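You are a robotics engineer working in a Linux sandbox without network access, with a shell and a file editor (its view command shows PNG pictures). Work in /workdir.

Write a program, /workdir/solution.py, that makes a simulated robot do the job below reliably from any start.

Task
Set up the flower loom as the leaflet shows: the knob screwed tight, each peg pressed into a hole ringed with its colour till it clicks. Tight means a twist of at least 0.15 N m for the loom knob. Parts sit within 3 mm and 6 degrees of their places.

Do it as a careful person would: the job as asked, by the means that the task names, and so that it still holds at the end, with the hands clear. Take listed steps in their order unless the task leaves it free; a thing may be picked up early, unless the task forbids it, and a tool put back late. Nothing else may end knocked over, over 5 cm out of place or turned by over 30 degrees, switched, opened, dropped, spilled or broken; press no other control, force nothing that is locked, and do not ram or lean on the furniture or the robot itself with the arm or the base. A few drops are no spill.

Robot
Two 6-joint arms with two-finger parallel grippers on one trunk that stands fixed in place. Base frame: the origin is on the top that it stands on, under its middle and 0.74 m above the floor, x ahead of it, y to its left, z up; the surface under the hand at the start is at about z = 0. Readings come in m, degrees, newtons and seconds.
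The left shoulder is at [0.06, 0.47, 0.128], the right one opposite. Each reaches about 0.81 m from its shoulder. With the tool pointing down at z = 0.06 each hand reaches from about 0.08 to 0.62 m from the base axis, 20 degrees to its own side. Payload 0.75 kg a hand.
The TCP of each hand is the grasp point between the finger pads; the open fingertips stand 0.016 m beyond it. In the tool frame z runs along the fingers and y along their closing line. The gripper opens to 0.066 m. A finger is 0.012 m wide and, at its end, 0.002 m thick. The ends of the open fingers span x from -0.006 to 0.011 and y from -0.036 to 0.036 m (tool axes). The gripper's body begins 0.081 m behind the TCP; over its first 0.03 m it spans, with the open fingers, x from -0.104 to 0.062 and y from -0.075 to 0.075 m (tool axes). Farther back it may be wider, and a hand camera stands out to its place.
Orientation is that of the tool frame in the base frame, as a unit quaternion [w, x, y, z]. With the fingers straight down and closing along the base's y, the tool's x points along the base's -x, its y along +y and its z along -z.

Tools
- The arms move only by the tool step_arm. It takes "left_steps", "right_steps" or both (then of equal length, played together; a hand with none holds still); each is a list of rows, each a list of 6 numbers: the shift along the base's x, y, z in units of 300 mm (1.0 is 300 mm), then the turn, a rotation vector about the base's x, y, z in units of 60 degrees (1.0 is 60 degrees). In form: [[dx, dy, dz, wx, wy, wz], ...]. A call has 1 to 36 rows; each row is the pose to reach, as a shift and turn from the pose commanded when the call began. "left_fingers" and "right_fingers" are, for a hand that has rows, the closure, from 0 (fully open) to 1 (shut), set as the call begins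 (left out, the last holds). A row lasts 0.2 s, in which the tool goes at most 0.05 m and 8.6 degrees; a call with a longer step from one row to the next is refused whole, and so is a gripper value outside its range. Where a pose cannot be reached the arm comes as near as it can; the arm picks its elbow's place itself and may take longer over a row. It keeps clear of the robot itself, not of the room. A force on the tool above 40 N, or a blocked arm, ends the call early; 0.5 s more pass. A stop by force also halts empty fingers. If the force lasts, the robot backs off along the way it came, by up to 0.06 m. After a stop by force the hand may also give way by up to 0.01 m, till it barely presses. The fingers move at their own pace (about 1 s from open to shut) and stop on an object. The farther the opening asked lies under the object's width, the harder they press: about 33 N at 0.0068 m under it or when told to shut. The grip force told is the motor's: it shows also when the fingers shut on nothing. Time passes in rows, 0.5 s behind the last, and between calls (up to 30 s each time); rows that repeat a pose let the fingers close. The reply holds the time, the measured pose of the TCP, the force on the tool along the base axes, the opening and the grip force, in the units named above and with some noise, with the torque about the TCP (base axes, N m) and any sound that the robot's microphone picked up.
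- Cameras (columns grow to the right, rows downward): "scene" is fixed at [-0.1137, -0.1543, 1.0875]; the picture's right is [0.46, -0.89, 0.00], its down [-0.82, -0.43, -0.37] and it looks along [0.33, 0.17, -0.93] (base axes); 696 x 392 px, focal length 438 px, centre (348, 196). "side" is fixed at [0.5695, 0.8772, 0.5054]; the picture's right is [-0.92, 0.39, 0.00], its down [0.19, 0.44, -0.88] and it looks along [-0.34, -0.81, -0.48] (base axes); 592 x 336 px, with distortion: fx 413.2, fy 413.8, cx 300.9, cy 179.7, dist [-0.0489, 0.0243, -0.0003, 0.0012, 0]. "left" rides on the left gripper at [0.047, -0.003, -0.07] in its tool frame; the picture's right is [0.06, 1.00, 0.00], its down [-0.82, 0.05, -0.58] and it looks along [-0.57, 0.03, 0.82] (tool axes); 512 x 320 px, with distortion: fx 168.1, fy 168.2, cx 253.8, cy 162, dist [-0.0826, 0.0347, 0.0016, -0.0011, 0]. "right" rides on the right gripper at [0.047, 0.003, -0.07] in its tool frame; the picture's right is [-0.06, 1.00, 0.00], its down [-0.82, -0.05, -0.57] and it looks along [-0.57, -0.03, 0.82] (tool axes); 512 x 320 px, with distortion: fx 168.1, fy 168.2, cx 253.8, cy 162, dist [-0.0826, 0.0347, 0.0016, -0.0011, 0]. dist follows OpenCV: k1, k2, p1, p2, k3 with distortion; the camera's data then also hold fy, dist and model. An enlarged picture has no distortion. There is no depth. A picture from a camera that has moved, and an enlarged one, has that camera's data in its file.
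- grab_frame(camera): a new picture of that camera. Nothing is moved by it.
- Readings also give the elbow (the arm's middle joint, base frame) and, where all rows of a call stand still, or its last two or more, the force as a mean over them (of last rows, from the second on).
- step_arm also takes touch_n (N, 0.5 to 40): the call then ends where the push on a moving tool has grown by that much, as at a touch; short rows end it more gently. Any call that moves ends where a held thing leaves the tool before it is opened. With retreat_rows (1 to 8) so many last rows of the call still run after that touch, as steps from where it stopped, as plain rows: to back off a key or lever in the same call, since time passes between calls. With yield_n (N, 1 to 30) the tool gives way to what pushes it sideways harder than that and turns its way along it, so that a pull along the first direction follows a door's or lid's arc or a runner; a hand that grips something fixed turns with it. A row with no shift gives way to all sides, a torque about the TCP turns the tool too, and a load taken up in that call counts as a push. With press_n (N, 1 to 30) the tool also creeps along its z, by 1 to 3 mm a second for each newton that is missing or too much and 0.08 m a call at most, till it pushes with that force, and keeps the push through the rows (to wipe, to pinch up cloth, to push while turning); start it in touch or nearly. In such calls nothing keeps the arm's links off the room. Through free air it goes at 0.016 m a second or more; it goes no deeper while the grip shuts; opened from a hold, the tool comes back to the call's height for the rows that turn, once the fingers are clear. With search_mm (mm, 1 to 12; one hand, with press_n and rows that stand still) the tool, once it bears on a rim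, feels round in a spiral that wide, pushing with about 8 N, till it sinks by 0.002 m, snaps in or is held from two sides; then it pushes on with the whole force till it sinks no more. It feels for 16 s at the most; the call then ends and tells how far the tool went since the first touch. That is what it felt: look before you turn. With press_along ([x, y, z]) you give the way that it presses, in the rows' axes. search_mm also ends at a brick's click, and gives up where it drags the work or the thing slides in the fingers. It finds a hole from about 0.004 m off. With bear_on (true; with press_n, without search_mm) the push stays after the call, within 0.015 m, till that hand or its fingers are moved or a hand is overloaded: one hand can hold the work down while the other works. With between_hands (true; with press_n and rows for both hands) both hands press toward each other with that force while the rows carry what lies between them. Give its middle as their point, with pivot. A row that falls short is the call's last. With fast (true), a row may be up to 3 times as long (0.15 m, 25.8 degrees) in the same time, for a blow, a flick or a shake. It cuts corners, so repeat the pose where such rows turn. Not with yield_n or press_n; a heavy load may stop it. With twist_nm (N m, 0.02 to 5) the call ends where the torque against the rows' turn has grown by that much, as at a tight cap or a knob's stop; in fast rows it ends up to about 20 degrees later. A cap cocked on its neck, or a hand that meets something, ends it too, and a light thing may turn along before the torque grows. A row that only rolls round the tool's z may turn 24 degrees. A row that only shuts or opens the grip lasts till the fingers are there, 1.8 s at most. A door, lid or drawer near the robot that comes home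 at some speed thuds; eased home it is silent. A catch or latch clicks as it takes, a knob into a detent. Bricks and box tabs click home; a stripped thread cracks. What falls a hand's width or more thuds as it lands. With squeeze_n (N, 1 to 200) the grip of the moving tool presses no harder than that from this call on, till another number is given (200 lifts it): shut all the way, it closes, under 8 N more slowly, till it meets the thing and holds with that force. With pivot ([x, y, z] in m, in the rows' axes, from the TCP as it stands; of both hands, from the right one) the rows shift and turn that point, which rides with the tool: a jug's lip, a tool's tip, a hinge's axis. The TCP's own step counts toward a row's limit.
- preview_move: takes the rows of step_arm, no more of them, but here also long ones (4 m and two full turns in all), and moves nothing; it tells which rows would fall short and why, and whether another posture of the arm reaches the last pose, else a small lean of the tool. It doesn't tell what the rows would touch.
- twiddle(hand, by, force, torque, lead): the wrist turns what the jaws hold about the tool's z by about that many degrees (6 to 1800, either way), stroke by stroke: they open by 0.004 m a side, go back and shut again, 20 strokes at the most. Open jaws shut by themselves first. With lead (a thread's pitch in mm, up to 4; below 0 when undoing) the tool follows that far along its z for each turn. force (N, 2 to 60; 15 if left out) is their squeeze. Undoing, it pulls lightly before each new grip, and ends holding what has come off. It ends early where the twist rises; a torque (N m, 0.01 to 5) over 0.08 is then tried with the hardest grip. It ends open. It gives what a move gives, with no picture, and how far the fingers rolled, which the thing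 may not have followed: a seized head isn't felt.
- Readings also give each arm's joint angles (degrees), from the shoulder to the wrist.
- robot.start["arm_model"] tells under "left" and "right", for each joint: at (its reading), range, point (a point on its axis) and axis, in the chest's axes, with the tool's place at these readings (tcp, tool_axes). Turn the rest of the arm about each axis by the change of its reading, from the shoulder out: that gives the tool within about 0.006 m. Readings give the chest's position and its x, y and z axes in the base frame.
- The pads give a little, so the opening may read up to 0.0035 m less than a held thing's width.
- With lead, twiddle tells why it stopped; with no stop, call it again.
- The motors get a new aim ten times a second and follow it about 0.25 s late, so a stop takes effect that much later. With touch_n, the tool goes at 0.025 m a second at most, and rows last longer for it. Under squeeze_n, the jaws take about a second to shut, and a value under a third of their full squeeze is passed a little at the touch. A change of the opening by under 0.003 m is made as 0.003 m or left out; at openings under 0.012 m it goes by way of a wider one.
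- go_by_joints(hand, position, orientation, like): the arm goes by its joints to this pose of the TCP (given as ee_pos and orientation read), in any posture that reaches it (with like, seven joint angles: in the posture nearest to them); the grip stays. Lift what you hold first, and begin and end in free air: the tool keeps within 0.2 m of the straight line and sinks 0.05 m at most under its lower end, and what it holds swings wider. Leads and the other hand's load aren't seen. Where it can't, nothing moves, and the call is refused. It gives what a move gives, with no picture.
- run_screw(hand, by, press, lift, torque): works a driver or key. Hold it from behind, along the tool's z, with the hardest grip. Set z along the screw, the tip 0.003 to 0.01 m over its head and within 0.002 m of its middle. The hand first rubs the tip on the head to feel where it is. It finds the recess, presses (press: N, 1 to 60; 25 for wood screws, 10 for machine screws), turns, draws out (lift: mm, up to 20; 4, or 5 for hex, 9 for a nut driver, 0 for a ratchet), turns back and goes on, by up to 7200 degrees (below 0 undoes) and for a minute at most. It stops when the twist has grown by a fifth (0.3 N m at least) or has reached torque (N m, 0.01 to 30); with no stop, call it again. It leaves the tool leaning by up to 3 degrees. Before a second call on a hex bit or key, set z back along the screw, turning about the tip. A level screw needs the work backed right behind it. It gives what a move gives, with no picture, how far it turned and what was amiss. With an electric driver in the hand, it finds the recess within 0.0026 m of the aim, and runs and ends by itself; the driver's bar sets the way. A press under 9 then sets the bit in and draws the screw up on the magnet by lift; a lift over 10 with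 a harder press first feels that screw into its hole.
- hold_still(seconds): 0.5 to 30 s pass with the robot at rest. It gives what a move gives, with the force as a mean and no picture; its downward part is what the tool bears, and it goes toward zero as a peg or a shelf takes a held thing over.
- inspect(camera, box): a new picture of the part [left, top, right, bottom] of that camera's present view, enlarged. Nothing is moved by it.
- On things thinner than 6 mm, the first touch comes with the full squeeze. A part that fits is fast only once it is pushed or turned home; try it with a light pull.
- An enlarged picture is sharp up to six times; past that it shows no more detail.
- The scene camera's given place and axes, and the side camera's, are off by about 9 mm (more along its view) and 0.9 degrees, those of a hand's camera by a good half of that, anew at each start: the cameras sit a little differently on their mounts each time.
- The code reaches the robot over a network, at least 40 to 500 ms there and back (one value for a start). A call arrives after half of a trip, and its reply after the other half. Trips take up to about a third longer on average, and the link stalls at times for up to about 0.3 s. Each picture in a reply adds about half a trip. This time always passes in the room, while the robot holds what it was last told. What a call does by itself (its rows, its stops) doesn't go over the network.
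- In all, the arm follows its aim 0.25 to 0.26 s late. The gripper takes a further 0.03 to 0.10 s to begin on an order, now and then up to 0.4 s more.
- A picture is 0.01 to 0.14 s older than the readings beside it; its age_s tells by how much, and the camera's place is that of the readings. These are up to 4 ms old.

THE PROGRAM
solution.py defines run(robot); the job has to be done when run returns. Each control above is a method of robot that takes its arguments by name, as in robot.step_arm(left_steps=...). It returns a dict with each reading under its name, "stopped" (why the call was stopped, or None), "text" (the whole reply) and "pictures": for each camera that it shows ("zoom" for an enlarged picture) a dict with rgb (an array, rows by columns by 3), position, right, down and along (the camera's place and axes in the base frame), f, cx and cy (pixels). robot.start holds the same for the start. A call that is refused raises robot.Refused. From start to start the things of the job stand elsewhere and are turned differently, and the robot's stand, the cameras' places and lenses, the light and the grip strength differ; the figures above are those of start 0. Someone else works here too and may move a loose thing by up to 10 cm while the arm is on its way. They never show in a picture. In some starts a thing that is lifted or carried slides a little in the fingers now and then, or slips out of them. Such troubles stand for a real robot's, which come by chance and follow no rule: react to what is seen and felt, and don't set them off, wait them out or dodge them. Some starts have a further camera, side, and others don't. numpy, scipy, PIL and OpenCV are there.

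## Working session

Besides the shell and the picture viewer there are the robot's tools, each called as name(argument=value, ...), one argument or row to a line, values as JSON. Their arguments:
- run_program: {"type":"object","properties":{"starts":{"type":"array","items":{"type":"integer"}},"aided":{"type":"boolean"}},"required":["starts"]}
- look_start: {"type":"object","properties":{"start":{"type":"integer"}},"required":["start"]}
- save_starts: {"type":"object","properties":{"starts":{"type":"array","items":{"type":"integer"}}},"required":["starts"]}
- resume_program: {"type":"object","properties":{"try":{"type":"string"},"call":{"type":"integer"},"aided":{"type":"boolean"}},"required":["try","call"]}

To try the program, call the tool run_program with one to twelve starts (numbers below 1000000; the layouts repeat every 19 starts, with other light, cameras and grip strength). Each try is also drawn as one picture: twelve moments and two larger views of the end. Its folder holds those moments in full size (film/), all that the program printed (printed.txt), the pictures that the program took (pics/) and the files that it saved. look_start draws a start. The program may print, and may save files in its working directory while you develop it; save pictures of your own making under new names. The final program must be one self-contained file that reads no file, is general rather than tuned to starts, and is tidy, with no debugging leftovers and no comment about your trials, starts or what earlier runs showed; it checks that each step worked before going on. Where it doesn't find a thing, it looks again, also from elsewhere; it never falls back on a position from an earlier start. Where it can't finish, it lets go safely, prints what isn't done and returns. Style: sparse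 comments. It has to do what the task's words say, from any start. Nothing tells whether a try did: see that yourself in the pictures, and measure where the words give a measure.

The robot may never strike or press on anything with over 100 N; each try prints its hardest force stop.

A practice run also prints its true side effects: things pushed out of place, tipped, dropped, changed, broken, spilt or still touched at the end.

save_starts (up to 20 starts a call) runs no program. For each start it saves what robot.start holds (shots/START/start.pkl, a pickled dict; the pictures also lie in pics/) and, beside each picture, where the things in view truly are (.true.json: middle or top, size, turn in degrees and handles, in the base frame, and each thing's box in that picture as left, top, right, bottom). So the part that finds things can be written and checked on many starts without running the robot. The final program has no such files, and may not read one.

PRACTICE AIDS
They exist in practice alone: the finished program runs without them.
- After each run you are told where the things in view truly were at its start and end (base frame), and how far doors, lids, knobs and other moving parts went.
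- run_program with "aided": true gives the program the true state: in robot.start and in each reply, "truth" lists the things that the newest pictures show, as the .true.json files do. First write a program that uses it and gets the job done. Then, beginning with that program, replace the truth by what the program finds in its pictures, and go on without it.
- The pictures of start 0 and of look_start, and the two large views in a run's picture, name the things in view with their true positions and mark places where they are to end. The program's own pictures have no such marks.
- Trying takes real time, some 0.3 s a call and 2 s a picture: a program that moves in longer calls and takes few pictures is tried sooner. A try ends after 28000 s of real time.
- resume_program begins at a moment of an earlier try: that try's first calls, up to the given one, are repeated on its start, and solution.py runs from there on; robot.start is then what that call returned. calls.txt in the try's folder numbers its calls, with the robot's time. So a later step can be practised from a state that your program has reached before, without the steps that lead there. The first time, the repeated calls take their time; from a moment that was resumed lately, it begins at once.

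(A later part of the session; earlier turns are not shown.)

```bash
cd /workdir && cat src/e_room.py src/f_calib.py src/g_find.py
```

```text
# ---------------------------------------------------------------- obstacles and paths

class Block:
    """A box, or with `bore` a tube along z, given by its middle and half sizes."""

    def __init__(self, T, half, bore=None):
        self.back, self.half, self.bore = inv(T), np.array(half), bore
        self.middle, self.size = T[:3, 3], dist(half, 0)

    def gaps(self, points):
        d = np.abs(apply(self.back, points))
        if self.bore is None:
            d -= self.half
        else:
            out = np.hypot(d[:, 0], d[:, 1])
            d = np.c_[np.maximum(out - self.half[0], self.bore - out if self.bore else -1), d[:, 2] - self.half[1]]
        return dist(np.maximum(d, 0), 0) + np.minimum(d.max(1), 0)


def tube(T, radius, low, high, bore=0.):
    return Block(T @ flat(0, 0, (low + high) / 2, 0), (radius, (high - low) / 2), bore)


def box(T, low, high):
    return Block(T @ pose(p=np.add(low, high) / 2), np.subtract(high, low) / 2)


def base_blocks(T):
    dowels = [tube(T @ pose(p=p), 3 * MM, 0, 38 * MM) for p in polar(75 * MM, np.radians([22.5, 112.5, 202.5, 292.5]))]
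    return [box(T, (-PLATE, -PLATE, 0), (PLATE, PLATE, PLATE_TOP)), tube(T, 11 * MM, 0, 40 * MM), tube(T, 4 * MM, 0, STUD_TOP)] + dowels


def tray_blocks(T):
    bars = [box(T, np.array([x - 11, -83, 0]) * MM, np.array([x + 11, 83, 18]) * MM) for x in (-22, 22)]
    return [box(T, np.array([-41, -105, -10]) * MM, np.array([249, 105, 6]) * MM)] + bars


def clearance(balls, blocks):
    middle = balls[:, :3].mean(0)
    reach = (dist(balls[:, :3], middle) + balls[:, 3]).max() + .04
    near = [b for b in blocks if dist(b.middle, middle) < reach + b.size]
    return min([(b.gaps(balls[:, :3]) - balls[:, 3]).min() for b in near] + [.04])


def thinned(balls):
    return balls[(balls[:, 3] > 5 * MM) | (np.arange(len(balls)) % 7 == 0)]


def between(a, b):
    return (cdist(a[:, :3], b[:, :3]) - a[:, 3:] - b[:, 3]).min()


def leg_is_free(arm, a, b, blocks, other, margin):
    n = int(np.abs(b - a)[:5].sum() / (3 * DEG) + abs(b - a)[5] / (8 * DEG)) + 2
    for part in np.array_split(np.linspace(a, b, n + 1)[1:], max(1, n // 6)):
        balls = np.vstack([thinned(arm.balls(q)) for q in part])
        if clearance(balls, blocks) < margin or between(balls, other) < margin + 5 * MM:
            return False
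    return True


def route(arm, q, blocks, other):
    """Postures that lead clear of everything from where the arm is to q, or None."""
    start, other = arm.goal, thinned(other.balls(other.q))
    ends = np.vstack([thinned(arm.balls(p)) for p in (start, q)])
    margin = min(.02, .8 * min(clearance(ends, blocks), between(ends, other) - 5 * MM) - MM)

    def raised(p, height):
        T = arm.fk(p)
        out = T[:3, 3] - arm.shoulder
        inward = -unit(out * [1, 1, 0]) * np.clip(dist(out[:2], 0) - .42, 0, .1) * height / .1
        return arm.ik(shifted(T, UP * height + inward), margin=2 * DEG)

    def detours():
        for a, b in ((0, 0), (.05, 0), (0, .05), (.05, .05), (.11, .11)):
            yield [raised(start, a)] * (a > 0) + [raised(q, b)] * (b > 0)
        rng = np.random.default_rng(0)
        for k in range(250):
            middle = start + (q - start) * rng.uniform(.2, .8) + rng.normal(size=6) * [12, 12, 12, 10, 10, 25] * DEG * (1 + k / 100)
            middle = arm.ik(shifted(arm.fk(middle), UP * .05))
            yield [raised(start, .04)] * (k % 2) + [middle] + [raised(q, .04)] * (k // 2 % 2)

    for vias in detours():
        path = [start, *vias, q]
        if all(p is not None for p in vias) and all(leg_is_free(arm, a, b, blocks, other, margin) for a, b in zip(path, path[1:])):
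            return path[1:]
    return None


# ---------------------------------------------------------------- calibration

CORNER = np.array([8.5, 0, 15.5]) * MM


def fingertips(views):
    """The pixels of the two open fingers' inner tip corners, from pictures of one box with changing background."""
    lightest = np.max([v.score('light') / np.percentile(v.score('light'), 75) for v in views], 0)
    mask = cv2.morphologyEx((lightest < .56).astype(np.uint8), cv2.MORPH_OPEN, np.ones((3, 3)))
    count, labels, stats, middles = cv2.connectedComponentsWithStats(mask)
    if count < 3:
        return None
    corners = []
    for side, label in zip((-1, 1), sorted(1 + np.argsort(stats[1:, 4])[-2:], key=lambda k: middles[k, 0])):
        rows, columns = np.nonzero(labels == label)
        k = (rows + side * columns * .8).argmin()
        corners.append((columns[k], rows[k]))
    return np.array(corners, float)


def calibrate(arms, wheels, sightings, tips):
    """Fits joint offsets, camera mounts and the wheels' poses to the rims and fingertips seen; returns the misses."""
    start = dict(wheels)
    give = np.r_[np.tile([.05] * 6 + [5 * MM] * 3 + [.008] * 3, len(arms)), np.tile([.03, .03, .03, .03, .1], len(wheels))]

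    def misses(x):
        parts = iter(np.split(x, np.cumsum([6, 6] * len(arms) + [5] * len(wheels))))
        for arm in arms:
            arm.offset, mount = next(parts), next(parts)
            arm.mount = nudged(arm.given_mount, mount)
        for wheel in wheels:
            wheels[wheel] = nudged(start[wheel], np.insert(next(parts), 2, 0))
        out = [wheel.misses(wheels[wheel], view.arm.placed(view), index, px) for wheel, view, index, px in sightings]
        for view, width, px in tips:
            view.T = view.arm.mount
            out.append(((view.project(CORNER + np.outer([-.5, .5], [0, width, 0])) - px) / view.scale(CORNER) / MM).ravel())
        return out

    x = np.zeros(len(give))
    for loss, scale in (('soft_l1', 1), ('cauchy', .5)):
        x = least_squares(lambda x: np.r_[np.concatenate(misses(x)), .2 * x / give], x, x_scale=give, loss=loss,
                          f_scale=scale, max_nfev=40).x
    return np.array([np.median(np.abs(m)) for m in misses(x)[:len(sightings)]])


# ---------------------------------------------------------------- finding things

CELL = 2 * MM
CHART = np.stack(np.meshgrid(np.arange(-.1, .7, CELL), np.arange(-.62, .62, CELL), [0.], indexing='ij'), -1)[:, :, 0]
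RACK = np.array([(x, y, 18) for x in (-22, 22) for y in (-72, -24, 24, 72)]) * MM


def table_tint(views):
    """How the table's colour in these pictures differs from a grey green."""
    u, v = (np.concatenate([view.score(k)[view.hidden == 0][::17] for view in views]) for k in 'uv')
    table = u < np.percentile(u, 60)
    return np.median(u[table]) + .06, np.median(v[table]) + .19


def charted(views, images, z):
    """The images laid on the level z, one layer for each; masked where unseen."""
    layers = []
    for view, image in zip(views, images):
        px = view.project(CHART + UP * z).astype(np.float32)
        layers.append(cv2.remap(np.where(view.hidden, np.nan, image).astype(np.float32), px, None, cv2.INTER_LINEAR, borderValue=np.nan))
    return np.ma.masked_invalid(layers)


def rack_spots(view):
    """Pixels of the dark holes in wood."""
    light, size = view.score('light'), view.scale(view.on_plane(view.size / 2, 0)) * MM
    around = cv2.morphologyEx(light, cv2.MORPH_CLOSE, np.ones((int(11 * size) | 1,) * 2))
    spots = []
    for px in blobs((light < .6 * around) & (view.hidden == 0), 6):
        middle = px.mean(0)
        place = view.on_plane(middle, RACK[0, 2])
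        spread = np.sqrt(np.linalg.eigvalsh(np.cov(view.on_plane(px, RACK[0, 2])[:, :2].T)).clip(0)) * 2 / MM
        rim = view.project(place + polar(6.5 * MM, np.arange(8) * np.pi / 4))
        if 1.6 < spread[0] and spread[1] < min(4.8, 1.6 * spread[0]) and np.median(view.sample(view.score('wood'), rim)) > 1:
            spots.append(middle)
    return np.array(spots).reshape(-1, 2)


def find_tray(views, side):
    """A tray's pose by the holes of its rack; the origin lies under their middle."""
    spots = np.vstack([view.on_plane(rack_spots(view), RACK[0, 2]) for view in views]) @ [1, 1j, 0]
    spots, model = spots[spots.imag * side > .05], RACK @ [1, 1j, 0]
    best = (4.2, None)
    for spot, hole, yaw in itertools.product(spots, model, np.arange(-30, 31, 2) * DEG):
        gaps = np.abs(spots[:, None] - spot - (model - hole) * np.exp(1j * yaw))
        quality = np.clip(1 - (gaps.min(0) / (7 * MM)) ** 2, 0, 1).sum()
        if quality > best[0]:
            best = (quality, gaps)
    if best[1] is None:
        return None
    keep = best[1].min(1) < 5 * MM
    spots, model = spots[keep], model[best[1].argmin(1)[keep]]
    yaw = np.angle(np.vdot(model - model.mean(), spots - spots.mean()))
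    middle = spots.mean() - np.exp(1j * yaw) * model.mean()
    return flat(middle.real, middle.imag, 0, yaw)


def find_leaflet(views):
    """The foot of the leaflet, as its x and its least and greatest y."""
    white = [(view.score('v') > -.16) & (np.abs(view.score('u') - .05) < .12)
             & (view.score('pale') > 1.25 * np.percentile(view.score('pale'), 35)) for view in views]
    chart = (charted(views, white, 0).mean(0).filled(0) > .6) & (CHART[..., 0] > .38) & (np.abs(CHART[..., 1]) < .45)
    chart = cv2.morphologyEx(chart.astype(np.uint8), cv2.MORPH_CLOSE, np.ones((5, 5)))
    chart = cv2.morphologyEx(chart, cv2.MORPH_OPEN, np.ones((3, 25)))
    rows = np.nonzero(chart.sum(1) * CELL > .12)[0]
    if not len(rows):
        return None
    ys = CHART[0, chart[rows[0]:rows[0] + 8].any(0), 1]
    return CHART[rows[0], 0, 0], ys.min(), ys.max()


def plate_gaps(T, eye, rays):
    eye, rays, corner = apply(inv(T), eye), rays @ T[:3, :3], 6 * MM
    levels = np.linspace(2 * MM, PLATE_TOP, 6)[:, None, None]
    d = np.abs(eye[:2] + rays[:, :2] * (levels - eye[2]) / rays[:, 2:]) - PLATE + corner
    return (dist(np.maximum(d, 0), 0) + np.minimum(d.max(-1), 0)).min(0) - corner


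def fit_base(T, views, rise=.1 * MM):
    """Fits the base's plate to the edges of the wood near it; returns its pose and the share of edge points that agree."""
    corners = np.array(list(itertools.product((-PLATE, PLATE), (-PLATE, PLATE), (0, PLATE_TOP))))
    give = np.array([.03, .03, rise, .3])
    for reach, scale in ((12 * MM, 2 * MM), (4 * MM, .6 * MM)):
        outlines = []
        for view in views:
            hull, band = view.hull(apply(T, corners)), reach * view.scale(T[:3, 3])
            outlines.append(view.outline(view.mask('wood'), grown(hull, band) & grown(1 - hull, band), 200))
        posed = lambda x: nudged(T, np.r_[x[:3], 0, 0, x[3]])
        gaps = lambda x: np.concatenate([plate_gaps(posed(x), *outline) for outline in outlines]) / scale
        x, _ = solve(lambda x: np.r_[gaps(x) / np.hypot(1, gaps(x)), x / give], np.zeros(4), np.array([MM, MM, MM, .01]))
        agree, T = (np.abs(gaps(x)) < 2.5).sum() / (len(gaps(x)) + 20), posed(x)
    return T, agree


def find_base(views, trays):
    wood = charted(views, [view.mask('wood') for view in views], PLATE_TOP).mean(0).filled(0).astype(np.float32)
    for T in trays:
        wood[tray_blocks(T)[0].gaps(CHART.reshape(-1, 3)).reshape(wood.shape) < 10 * MM] = 0
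    cells = np.moveaxis(np.indices((151, 151)), 0, -1) * CELL - .15
    best = (-np.inf, None)
    for yaw in np.arange(-45, 45, 3) * DEG:
        d = np.abs(cells @ rot(UP * yaw)[:2, :2]).max(-1) - PLATE
        fit = cv2.filter2D(wood, -1, ((d < 0) - 1. * ((d > 0) & (d < 15 * MM))).astype(np.float32), borderType=cv2.BORDER_CONSTANT)
        if fit.max() > best[0]:
            best = (fit.max(), flat(*CHART.reshape(-1, 3)[fit.argmax()], yaw))
    T, agree = fit_base(best[1], views)
    return T if best[0] * CELL ** 2 > 2 * PLATE ** 2 and agree > .4 else None


def leaflet_cover(view, leaflet):
    x, low, high = leaflet
    return view.hull([(x + up * .7, y, up) for up in (0, .15, .3) for y in (low, high)
                      if apply(inv(view.T), (x + up * .7, y, up))[2] > 0] or [(0, 0, -1)])


def peg_guesses(view, px, z):
    """Poses, lying and standing, for a patch that may be one peg or two."""
    guesses = []
    points = view.on_plane(px, z)
    along = np.linalg.eigh(np.cov(points.T))[1][:, 2]
    parts = [points]
    if len(px) / view.scale(points.mean(0)) ** 2 > 520 * MM ** 2:
        for way in (along, np.cross(UP, along)):
            ahead = (points - points.mean(0)) @ way > 0
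            parts += [points[ahead], points[~ahead]]
    for part in parts:
        along = np.linalg.eigh(np.cov(part.T))[1][:, 2]
        guesses += [PEG.at(part.mean(0), along * way) for way in (1, -1)]
    return guesses + [PEG.at(view.on_plane(px.mean(0), z + 26 * MM) - UP * 4 * MM, -UP)]


def find_pegs(shots, most=8, z=10 * MM):
    """The poses of the pegs on masks of one colour, given as (view, mask)."""
    shots = [(view, mask & ~view.hidden) for view, mask in shots]
    left, found = [mask.copy() for _, mask in shots], []
    for _ in range(3 * most):
        patches = []
        for k, (view, _) in enumerate(shots):
            for px in blobs(left[k], 25):
                place = view.on_plane(px.mean(0), z)
                area = len(px) / (view.scale(place) * MM) ** 2
                cut = px.min() < 2 or (px > view.size - 3).any() or view.sample(grown(view.hidden, 3), px).any()
                patches += [(min(area, 900 - area) - 300 * cut + 300 * view.steepness(place), k, px)] * int(area > 90 and view.steepness(place) > .6)
        if not patches or len(found) == most:
            break
        _, k, px = max(patches, key=lambda patch: patch[0])
        guesses = peg_guesses(shots[k][0], px, z)
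        middle = PEG.middle(guesses[0])
        others = [(view, mask) for (view, _), mask in zip(shots, left) if view.arm is shots[k][0].arm and view.clear(middle)
                  and view.steepness(middle) > .6 and dist(view.T[:3, 3], shots[k][0].T[:3, 3]) > .02]
        near = [(shots[k][0], left[k])] + sorted(others, key=lambda shot: -shot[0].steepness(middle))[:2]
        T, overlap = max((PEG.trace(T, near, (.02, .02, MM, 1, .04)) for T in guesses), key=lambda fit: fit[1])
        if overlap > .6:
            found += [T] * all(dist(PEG.middle(T), PEG.middle(P)) > 9 * MM for P in found)
            for (view, _), mask in zip(shots, left):
                mask &= ~grown(PEG.cover(view, T), (1.5 if any(view is v for v, _ in near) else 4) * MM * view.scale(PEG.middle(T)))
        else:
            left[k][px[:, 1], px[:, 0]] = 0
    return found


def knob_mask(view, middle):
    """The pale patch near that place."""
    pale, px, size = view.score('pale'), view.project(middle), view.scale(middle)
    away = dist(np.moveaxis(np.indices(pale.shape)[::-1], 0, -1), px) / size
    top, ground = np.percentile(pale[away < 12 * MM], 80), np.percentile(pale[(away > 20 * MM) & (away < 30 * MM)], 75)
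    return ((pale > ground + .3 * (top - ground)) & (view.score('v') > -.35)).astype(np.uint8)


def find_knob(views, skip):
    """The pose of the one pale, round thing; `skip` gives for each view the pixels to leave out."""
    cells = dist(np.moveaxis(np.indices((31, 31)), 0, -1), 15) * CELL
    kernel = lambda mask: (mask / mask.sum()).astype(np.float32)
    layers = charted(views, [np.where(mask, np.nan, np.log(view.score('pale') + 5) - 2 * np.maximum(view.score('u') - .17, 0)) for view, mask in zip(views, skip)], 20 * MM)
    contrasts = []
    for layer in layers:
        seen = cv2.filter2D(1 - layer.mask.astype(np.float32), -1, kernel(cells < 9 * MM))
        mean = lambda mask: cv2.filter2D(layer.filled(0), -1, kernel(mask)) / (cv2.filter2D(1 - layer.mask.astype(np.float32), -1, kernel(mask)) + 1e-6)
        band = (cells > 22 * MM) & (cells < 30 * MM)
        around = np.max([mean(np.rot90(band & (np.indices(band.shape).min(0) >= 15), k)) for k in range(4)], 0)
        contrasts.append(np.ma.masked_where(seen < .99, mean(cells < 9 * MM) - around))
    contrasts = np.ma.array(contrasts)
    contrast = contrasts.sum(0).filled(0) / (contrasts.count(0) + .7)
    middle = CHART.reshape(-1, 3)[contrast.argmax()] + UP * 15 * MM
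    near = sorted((view for view in views if view.clear(middle, 25)), key=lambda view: -view.steepness(middle))[:2]
    if contrast.max() < .25 or not near:
        return None
    return KNOB.trace(KNOB.at(middle, -UP), [(view, knob_mask(view, middle)) for view in near], (.01, .01, MM, .03, .03))[0]
```

```bash
cd /workdir && cat src/h_job.py src/i_steps.py; cat dev/dbg.py dev/e6.py
```

```text
# ---------------------------------------------------------------- what is where

# Places of the hand, with its turn and its lean, from which an arm sees its half of the table.
SURVEYS = [[(.06, .21, -40, 0), (.22, .3, 15, 12), (.29, .23, -10, 0), (.39, .33, 10, 0), (.5, .27, -10, 0)],
           [(.02, .19, -70, 0), (.14, .1, -50, 0), (.24, .26, 30, 15), (.33, .46, 40, 10), (.33, .2, -30, 0),
            (.45, .45, 20, 0), (.43, .12, -30, 0), (.52, .3, 0, -10)]]


class Bench:
    """Keeps track of the things on the table, and moves the hands clear of them."""

    def __init__(self, robot):
        self.robot = robot
        self.arms = [Arm(robot, name) for name in ('left', 'right')]
        self.base = self.leaflet = self.knob = None
        self.trays, self.wheels, self.pegs = [], {}, []
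        self.mounted, self.seated = [], {}

    def other(self, arm):
        return self.arms[arm is self.arms[0]]

    def by_reach(self, point):
        return sorted(self.arms, key=lambda arm: dist(point[:2], arm.shoulder[:2]))

    def things(self):
        things = [*self.wheels.values(), self.knob, *self.pegs, *self.seated.values()]
        return [thing for thing in things if thing and all(thing is not arm.held for arm in self.arms)]

    def grounds(self):
        """The table and what stands firm on it."""
        blocks = [box(np.eye(4), (-1, -1, -.1), (1, 1, 0))] + [block for T in self.trays for block in tray_blocks(T)]
        return blocks + (base_blocks(self.base) if self.base is not None else [])

    def room(self):
        I = np.eye(4)
        x, low, high = self.leaflet or (.48, -.3, .3)
        blocks = [box(I, (.7, -1, 0), (1, 1, 1)), box(I, (-1, -1, 0), (1, -.63, 1)), box(I, (.5, -1, .52), (1, 1, 1)),
                  tube(I, .045, 0, 1), box(pose(rot([0, -55 * DEG, 0]), (x - 4 * MM, 0, 0)), (0, low - 4 * MM, -.2), (.4, high + 4 * MM, 0))]
        for arm in self.arms:
            blocks += [tube(flat(*arm.shoulder[:2], 0, 0), *size) for size in ((.06, 0, .15), (.1, 0, .012))]
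        return blocks + [box(I, (-.2, -.6, 0), (.7, .6, .08))] * (self.base is None)

    def obstacles(self, but=None):
        return self.room() + self.grounds() + [block for thing in self.things() if thing is not but for block in thing.blocks()]

    def fits(self, arm, T, margin, blocks):
        """The posture for a pose, if it is within reach and clear."""
        q = arm.ik(T)
        return q if q is not None and clearance(thinned(arm.balls(q)), blocks) > margin else None

    def move(self, arm, T, **options):
        q, other = arm.ik(T, margin=2 * DEG), self.other(arm)
        if q is None:
            raise Failed(f'the {arm.name} hand cannot reach {np.round(T[:3, 3], 3)}')
        if arm.adrift:
            arm.anchor()
        if not other.held and not other.parked and between(thinned(arm.balls(q)), thinned(other.balls(other.q))) < .08:
            self.park(other)
        path = route(arm, arm.polished(q, T), self.obstacles(), other)
        if path is None:
            raise Failed(f'no way for the {arm.name} hand to {np.round(T[:3, 3], 3)}')
        arm.bias, arm.parked = arm.bias * 0, False
        if arm.follow(path, **options)['stopped']:
            raise Failed(f'the {arm.name} arm was stopped on its way')

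    def park(self, arm):
        if not arm.parked:
            arm.parked = True
            self.move(arm, pose(rot(UP * -20 * DEG * arm.side) @ DOWN, (.28, .36 * arm.side, .19)))
            arm.parked = True

    def view_from(self, arm, point, radius, bearing, tilt, distance, yaws=(0, 45, -45, 90, -90, 135, -135)):
        """A picture of a place, from a camera about that far towards that bearing; None if there is no room."""
        ray, blocks = -polar(np.sin(tilt), bearing, np.cos(tilt)), self.obstacles()
        facing = np.arctan2(*(point - arm.shoulder)[1::-1])
        options = []
        for yaw in yaws:
            R = axes(-polar(1, facing + yaw * DEG), ray) @ rot([0, AHEAD, 0])
            T = arm.viewpoint(point, R, distance)
            q = self.fits(arm, T, .02, blocks)
            if q is not None:
                options.append((np.abs(q - arm.q).max() + abs(yaw) / 100, T))
        if not options:
            return None
        self.move(arm, min(options, key=lambda option: option[0])[1], rest=3)
        return arm.look(point, radius)

    def views_round(self, arm, point, radius, count, tilt, distance):
        facing, views = np.arctan2(*(point - arm.shoulder)[1::-1]), []
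        for k in range(count):
            for swing, slant in itertools.product((0, .5, -.5, 1, -1), (tilt, tilt * 1.5, tilt * 2.2)):
                view = self.view_from(arm, point, radius, facing + np.pi + (k - (count - 1) / 2) * 2 + swing * (1 if k else -1), slant, distance)
                if view:
                    views.append(view)
                    break
        return views

    def survey(self, arm, places, tips=None):
        views = []
        for x, y, yaw, lean in places:
            R = rot([0, lean * DEG, 0]) @ rot(UP * yaw * DEG * arm.side) @ DOWN
            self.move(arm, pose(R, (x, y * arm.side, .235)), opening=OPEN, rest=3)
            views += [arm.look(box=(left, 0, left + .45, .45)) for left in (.11, .44)]
            if tips is not None:
                tips.append(arm.look(apply(arm.T, CORNER), 34 * MM))
        self.move(arm, pose(rot([-25 * DEG * arm.side, 0, 0]) @ rot(UP * -80 * DEG * arm.side) @ DOWN, (.3, .13 * arm.side, .25)), rest=3)
        views.append(arm.look(box=(.2, 0, .8, .6)))
        self.park(arm)
        return views

    def sight(self, arm, wheel):
        """The wheel's rims from where the hand is, as a list of none or one sighting."""
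        thing = self.wheels[wheel]
        for radius in (wheel.radius + .025, wheel.radius + .11):
            view = arm.look(thing.middle, radius)
            found = wheel.match(view, thing.middle[2], yaw_of(thing.T))
            if found:
                if dist(found[0][:3, 3], thing.middle) > .04:
                    thing.T = found[0]
                return [(wheel, view, *found[1:])]
        return []

    def orbit(self, arm, wheel, count):
        """Sightings of a wheel from well spread postures."""
        sightings, blocks = [], self.obstacles()
        for k, yaw in enumerate(np.linspace(-105, 105, count) * DEG):
            middle = self.wheels[wheel].middle
            facing = np.arctan2(*(middle - arm.shoulder)[1::-1])
            for swing, distance in itertools.product(np.array([0, 1, -1, 2, -2, 3]) * .9, (.28, .24) if k % 2 else (.21, .25)):
                T = arm.viewpoint(middle, rot(polar(24 * DEG, k * 2.4 + swing)) @ rot(UP * (facing + yaw)) @ DOWN, distance)
                if self.fits(arm, T, .025, blocks) is not None:
                    self.move(arm, T, rest=4)
                    sightings += self.sight(arm, wheel)
                    break
        self.park(arm)
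        return sightings

    def find_wheels(self, views):
        for wheel in (RING, DISC):
            if self.wheels.get(wheel) not in self.mounted:
                found = [match for match in (wheel.match(view, 20 * MM) for view in views) if match]
                if not found:
                    raise Failed(f'the {wheel.name} was not found')
                self.wheels[wheel] = Thing(wheel, max(found, key=lambda match: len(match[1]))[0])

    def prepare(self):
        """Looks the table over, and learns how the arms and their cameras differ from their readings."""
        for arm in self.arms:
            self.park(arm)
        views, self.tips = [], []
        for arm in self.arms:
            close = []
            own = self.survey(arm, SURVEYS[0], close)
            arm.tint, px = table_tint(own), fingertips(close)
            for view in own:
                view.balance(arm.tint)
            views += own
            self.tips += [(close[0], arm.width, px)] * (px is not None)
        for attempt in range(3):
            try:
                self.find_wheels(views)
                self.sightings = [s for wheel, thing in self.wheels.items() for s in self.orbit(self.by_reach(thing.middle)[0], wheel, 10)]
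                self.poses = {wheel: thing.T for wheel, thing in self.wheels.items()}
                misses = calibrate(self.arms, self.poses, self.sightings, self.tips)
                self.sightings = [s for s, miss in zip(self.sightings, misses) if miss < .6]
                if all(sum(view.arm is arm for _, view, _, _ in self.sightings) >= 8 for arm in self.arms):
                    return [view.arm.placed(view) for view in views]
            except Failed:
                pass
            views = [view for arm in self.arms for view in self.survey(arm, SURVEYS[1 - attempt % 2])]
        raise Failed('the ring and the disc were not seen well enough')

    def shift_loom(self, base):
        """Takes a new pose of the base, with all that sits on it."""
        if self.base is not None:
            base = flat(*base[:2, 3], 0, yaw_of(self.base) + wrap(yaw_of(base) - yaw_of(self.base), np.pi / 2))
            for thing in self.mounted + list(self.seated.values()):
                thing.T = base @ inv(self.base) @ thing.T
        self.base = flat(*base[:2, 3], 0, yaw_of(base))

    def peg_shots(self, views, colour):
        """The masks of that colour, without the leaflet, the rims and the pegs in place."""
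        shots = []
        for view in views:
            mask = view.mask(colour) & ~leaflet_cover(view, self.leaflet)
            for wheel, thing in self.wheels.items():
                for hole in wheel.holes[wheel.colours.index(colour)::2] if colour in wheel.colours else []:
                    mask &= ~view.hull(apply(thing.T, hole + polar(RIM + 4 * MM, np.arange(12) * np.pi / 6)))
            for peg in self.seated.values():
                if peg.colour == colour:
                    mask &= ~grown(PEG.cover(view, peg.T), 4 * MM * view.scale(peg.middle))
            shots.append((view, mask))
        return shots

    def take_stock(self, views):
        trays = [find_tray([view for view in views if view.arm is arm], arm.side) for arm in self.arms]
        self.trays = [T for T in trays if T is not None]
        self.leaflet = find_leaflet(views) or (.48, -.3, .3)
        base = find_base(views, self.trays)
        if base is None:
            raise Failed('the base was not found')
        self.shift_loom(base)
        self.find_wheels(views)
        if self.knob not in self.mounted:
            skip = [leaflet_cover(view, self.leaflet) | view.hull(apply(self.base, polar(.02, np.arange(6))) + UP * np.tile([[.03], [.075]], (3, 1)))
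                    | np.bitwise_or.reduce([grown(wheel.cover(view, thing.T), 5) for wheel, thing in self.wheels.items()]) for view in views]
            T = find_knob(views, skip)
            self.knob = None if T is None else Thing(KNOB, T)
        self.pegs = [Thing(PEG, T, colour) for colour in COLOURS for T in find_pegs(self.peg_shots(views, colour), 6)]


# ---------------------------------------------------------------- ring, disc and knob

class Fitter(Bench):
    def take(self, arm, thing, G, opening, widths, gap=16 * MM, across=MM, shut=0.):
        """Goes down from above the grasp G and closes on the thing."""
        arm.line(backed(G, gap), opening=opening)
        arm.settle(backed(G, gap), across)
        arm.line(G, .04)
        if abs(arm.miss(G)[2]) > 1.2 * MM:
            arm.line(backed(G, np.clip(arm.miss(G)[2], -2.5 * MM, 2.5 * MM)), .04)
        note('take', thing.part.name, arm.miss(G) * 1e3)
        arm.fingers(shut)
        note('width', arm.width * 1e3, arm.miss(G) * 1e3)
        if not widths[0] * MM < arm.width < widths[1] * MM:
            arm.fingers(opening)
            arm.line(backed(G, .04))
            raise Failed(f'the fingers missed the {thing.part.name}')
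        arm.held, arm.grip, arm.clasp = thing, inv(arm.T) @ thing.T, arm.width

    def check_hold(self, arm):
        if arm.width < arm.clasp * .5:
            name, arm.held = arm.held.part.name, None
            raise Failed(f'the {name} slipped out of the {arm.name} hand')

    def release(self, arm, opening, rise=.04):
        thing, arm.held = arm.held, None
        thing.T = arm.T @ arm.grip
        T = arm.T
        arm.follow([arm.q], opening=opening, rest=4)
        arm.line(backed(T, rise))

    def study_wheel(self, arm, wheel):
        thing = self.wheels[wheel]
        views = self.views_round(arm, thing.middle, wheel.radius + .04, 2, 15 * DEG, .23)
        T = thing.T
        for found in filter(None, (wheel.match(view, T[2, 3], yaw_of(T)) for view in views)):
            T = found[0]
        T, seen = wheel.trace(T, views, [.03, .03, .03, .2, .2, .2], 8 * MM)
        note('studied', wheel.name, T[:3, 3] * 1e3, tilt_of(T) / DEG, yaw_of(T) / DEG)
        if seen.sum() < 3:
            raise Failed(f'the {wheel.name} is not where it was')
        thing.T = T

    def study_base(self, arm):
        """The base's pose as this arm sees it."""
        views = self.views_round(arm, self.base[:3, 3] + UP * PLATE_TOP, .14, 2, 12 * DEG, .24)
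        base, agree = fit_base(self.base, views, MM)
        note('base', arm.name, len(views), base[:3, 3] * 1e3, yaw_of(base) / DEG, agree)
        if agree < .6:
            raise Failed('the base is not where it was')
        self.shift_loom(base)
        return shifted(self.base, UP * np.clip(base[2, 3], -3 * MM, 3 * MM))

    def wheel_in_hand(self, arm):
        self.check_hold(arm)
        wheel, T = arm.held.part, arm.T @ arm.grip
        view = arm.look(T[:3, 3], wheel.radius + .02)
        T, seen = wheel.trace(arm.T @ arm.grip, [view], [3 * MM] * 3 + [.04] * 3, 14 * MM)
        if seen.sum() < 1.4:
            raise Failed(f'the {wheel.name} was not seen in the hand')
        note('in hand', difference(T, arm.T @ arm.grip) / np.repeat([MM, DEG], 3))
        arm.grip = inv(arm.T) @ T

    def plan_wheel(self, arm, wheel, base):
        """A grip and a seat that suit each other."""
        thing, plans = self.wheels[wheel], []
        blocks = self.obstacles(thing)
        beside = [block for other in self.things() if other is not thing for block in other.blocks()] + self.room()
        for yaw, side in itertools.product(np.arange(24) * 15 * DEG, (1, -1) if wheel is RING else (0,)):
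            G = flat(0, 0, 0, yaw) @ pose(DOWN, np.array([0, side * 75, -11 if side else 3]) * MM - DOWN @ TIP)
            q = self.fits(arm, thing.T @ G, -5 * MM, blocks)
            if q is None or arm.straight(shifted(thing.T @ G, UP * .07), q) is None:
                continue
            bars = [block for T in self.trays for block in tray_blocks(T)[1:]]
            room = min(clearance(hand_at(thing.T @ G, 44 * MM), beside + bars), 8 * MM)
            for quarter in range(4):
                seat = base @ flat(0, 0, WHEEL_TOP, wheel.turn + quarter * np.pi / 2)
                ends = [arm.ik(shifted(seat @ G, UP * h)) for h in (0, .06)]
                if all(end is not None for end in ends) and clearance(thinned(arm.balls(ends[0])), self.room()) > .015:
                    cost = np.abs(q - ends[0]).max() + 3 * (arm.stretch(q) + arm.stretch(ends[0])) + .3 * abs(q[5] - q[0] * 0) - room / (2 * MM)
                    plans.append((cost, G, seat))
        if not plans:
            raise Failed(f'the {arm.name} arm cannot carry the {wheel.name} to the base')
        return min(plans, key=lambda plan: plan[0])[1:]

    def mount_wheel(self, wheel):
        thing = self.wheels[wheel]
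        arm = self.by_reach(thing.middle)[0]
        self.park(self.other(arm))
        base = self.study_base(arm)
        self.study_wheel(arm, wheel)
        G, seat = self.plan_wheel(arm, wheel, base)
        self.move(arm, backed(thing.T @ G, .05), opening=44 * MM, rest=3)
        view = arm.look(thing.middle, wheel.radius + .02)
        thing.T, seen = wheel.trace(thing.T, [view], [3 * MM, 3 * MM, MM, .005, .005, .02], 8 * MM)
        if seen.sum() < 2:
            raise Failed(f'the {wheel.name} is not where it was')
        self.take(arm, thing, thing.T @ G, 44 * MM, (20, 33))
        arm.line(shifted(arm.T, UP * .06), .06)
        self.wheel_in_hand(arm)
        clear = 18 * MM if wheel is RING else 50 * MM
        over = lambda height: shifted(seat, UP * height) @ inv(arm.grip)
        self.move(arm, over(max(clear, .044) + .02), speed=.1)
        self.wheel_in_hand(arm)
        arm.line(over(clear), .05)
        ok = arm.settle(over(clear), .6 * MM, point=arm.grip[:3, 3], askew=.6 * DEG)
        note('settled', ok, difference(arm.T @ arm.grip, seat) / np.repeat([MM, DEG], 3))
        self.wheel_in_hand(arm)
        for h in (clear - 8 * MM, 10 * MM, 5 * MM, 0, -3 * MM):
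            arm.line(over(h), .03)
            note(h, difference(arm.T @ arm.grip, seat) / np.repeat([MM, DEG], 3), arm.force, arm.heard)
        self.wheel_in_hand(arm)
        self.release(arm, 44 * MM)
        self.study_wheel(arm, wheel)
        note('seat', difference(thing.T, seat) / np.repeat([MM, DEG], 3))
        self.mounted.append(thing)

    def study_knob(self, arm):
        knob = self.knob
        views = self.views_round(arm, knob.middle, .04, 3, 28 * DEG, .15)
        T, overlap = KNOB.trace(knob.T, [(view, knob_mask(view, knob.middle)) for view in views], (.02, .02, .01, .5, .5), (12 * MM, 5 * MM, 2 * MM))
        note('knob', len(views), KNOB.middle(T) * 1e3, T[:3, 2] * 100, overlap)
        if overlap < .7:
            raise Failed('the knob is not where it was')
        knob.T = T
        return views

    def take_knob(self, arm):
        self.study_knob(arm)
        knob, plans = self.knob, []
        blocks = self.obstacles(knob)
        for yaw, opening, depth in itertools.product(np.arange(24) * 15 * DEG, (42 * MM, 34 * MM), (15 * MM, 11 * MM)):
            G = knob.T @ flat(0, 0, depth - TIP[2], yaw)
            q = self.fits(arm, backed(G, .04), 0, blocks)
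            if q is not None and arm.ik(G) is not None:
                room = min(clearance(hand_at(G, opening), blocks), opening / 2 - 14 * MM, 4 * MM)
                plans.append((room / MM + depth / (4 * MM) - .5 * abs(q[5]) + 4 * abs(G[2, 1]), G, opening))
        if not plans:
            raise Failed('the knob is out of reach')
        _, G, opening = max(plans, key=lambda plan: plan[0])
        self.move(arm, backed(G, .04), opening=opening, rest=3)
        self.take(arm, knob, G, opening, (21, 31), gap=19 * MM)
        arm.line(shifted(arm.T, UP * .05), .06)
        self.knob_in_hand(arm)

    def knob_in_hand(self, arm):
        self.check_hold(arm)
        view = arm.look(KNOB.middle(arm.T @ arm.grip), .03)
        T = arm.T @ arm.grip
        T, overlap = KNOB.trace(T, [(view, knob_mask(view, KNOB.middle(T)))], (MM, MM, MM, .03, .03), (4 * MM, 2 * MM))
        note('knob in hand', KNOB.middle(arm.grip) * 1e3, arm.grip[:3, 2] * 100, KNOB.middle(inv(arm.T) @ T) * 1e3, (inv(arm.T) @ T)[:3, 2] * 100, overlap)

    def mount_knob(self):
        arm = self.by_reach(self.knob.middle)[0]
        self.study_wheel(arm, DISC)
        stud = apply(self.wheels[DISC].T, UP * (STUD_TOP - WHEEL_TOP))
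        self.take_knob(arm)
        facing = np.arctan2(*(stud - arm.shoulder)[1::-1])
        R = rot(UP * facing) @ DOWN
        over = lambda h: pose(R, stud + UP * h - R @ apply(arm.grip, UP * KNOB.length))
        self.move(arm, over(.03), speed=.1)
        self.knob_in_hand(arm)
        arm.line(over(4 * MM), .05)
        ok = arm.settle(over(4 * MM), .5 * MM)
        for h in (0, -3, -6, -9):
            arm.line(over(h * MM), .03)
            note(ok, h, arm.miss(over(0)) * 1e3, arm.force, arm.heard)
        arm.look(stud, .04)
        self.over = over(0)
import pickle, time, os, json
from PIL import Image
np.set_printoptions(suppress=True, linewidth=200, precision=1)
_LOG = None
def log(*a):
    global _LOG
    if _LOG is None: _LOG = open('log.txt', 'w')
    print(*a, file=_LOG, flush=True)
def dump(name, obj):
    pickle.dump(obj, open(name + '.pkl', 'wb'))
def vdump(v):
    return dict(rgb=v.rgb, f=v.f, cx=v.centre[0], cy=v.centre[1], T=v.T, q=v.q, arm=v.arm.name if v.arm else None, hidden=v.hidden)
_R = None
def note(*a):
    log('%6.1f' % (_R.t if _R else 0), *[np.round(x, 2) if isinstance(x, (float, np.floating)) else x for x in a])
class Tap:
    def __init__(s, robot):
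        global _R
        s.r, s.t, s.n, s.start, s.Refused = robot, 0, 0, robot.start, robot.Refused; _R = s
    def __getattr__(s, k):
        def f(**kw):
            out = getattr(s.r, k)(**kw); s.n += 1; s.t = out.get('t', s.t)
            if out.get('stopped'): note('STOPPED', k, out['stopped'])
            return out
        return f
_CL = ('Arm', 'View', 'Thing', 'Bench', 'Fitter', 'Job')
def _blank(c): return object.__new__(c)
def save(J, name):
    r = J.robot
    for o in [J] + J.arms: o.robot = None
    class P(pickle.Pickler):
        def persistent_id(s, o):
            if isinstance(o, (Wheel, Solid)): return 'part:' + o.name
            if isinstance(o, type) and o.__name__ in _CL: return 'class:' + o.__name__
            if o is _blank: return 'class:_blank'
        def reducer_override(s, o):
            if type(o).__name__ in _CL:
                d = dict(o.__dict__)
                if '_scores' in d: d['_scores'] = None
                return _blank, (type(o),), d
            return NotImplemented
    with open(name + '.pkl', 'wb') as f: P(f).dump(J)
    for o in [J] + J.arms: o.robot = r
    note('saved', name, 'call', r.n if r else None)
def restore(path, robot):
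    G = globals()
    class U(pickle.Unpickler):
        def persistent_load(s, k):
            t, n = k.split(':')
            return G[n.upper()] if t == 'part' else G['Job'] if n in ('Bench', 'Fitter') and 'Job' in G else G[n]
    J = U(open(path, 'rb')).load()
    for o in [J] + J.arms: o.robot = robot
    return J
def run(robot):
    J = Fitter(Tap(robot))
    try:
        J.views = J.prepare()
        J.take_stock(J.views)
        note(len(J.pegs), J.knob and J.knob.middle*1e3)
        save(J, 'a')
        for k in range(3):
            try:
                J.mount_wheel(RING); break
            except Failed as e:
                note(e); a = J.arms[0]; assert not a.held; a.anchor(); a.line(shifted(a.T, UP*.04))
        J.park(J.arms[0]); save(J, 'b')
        J.mount_wheel(DISC); J.park(J.arms[1]); save(J, 'c')
        J.mount_knob(); save(J, 'd')
    except Failed as e:
        print('failed', e)
```

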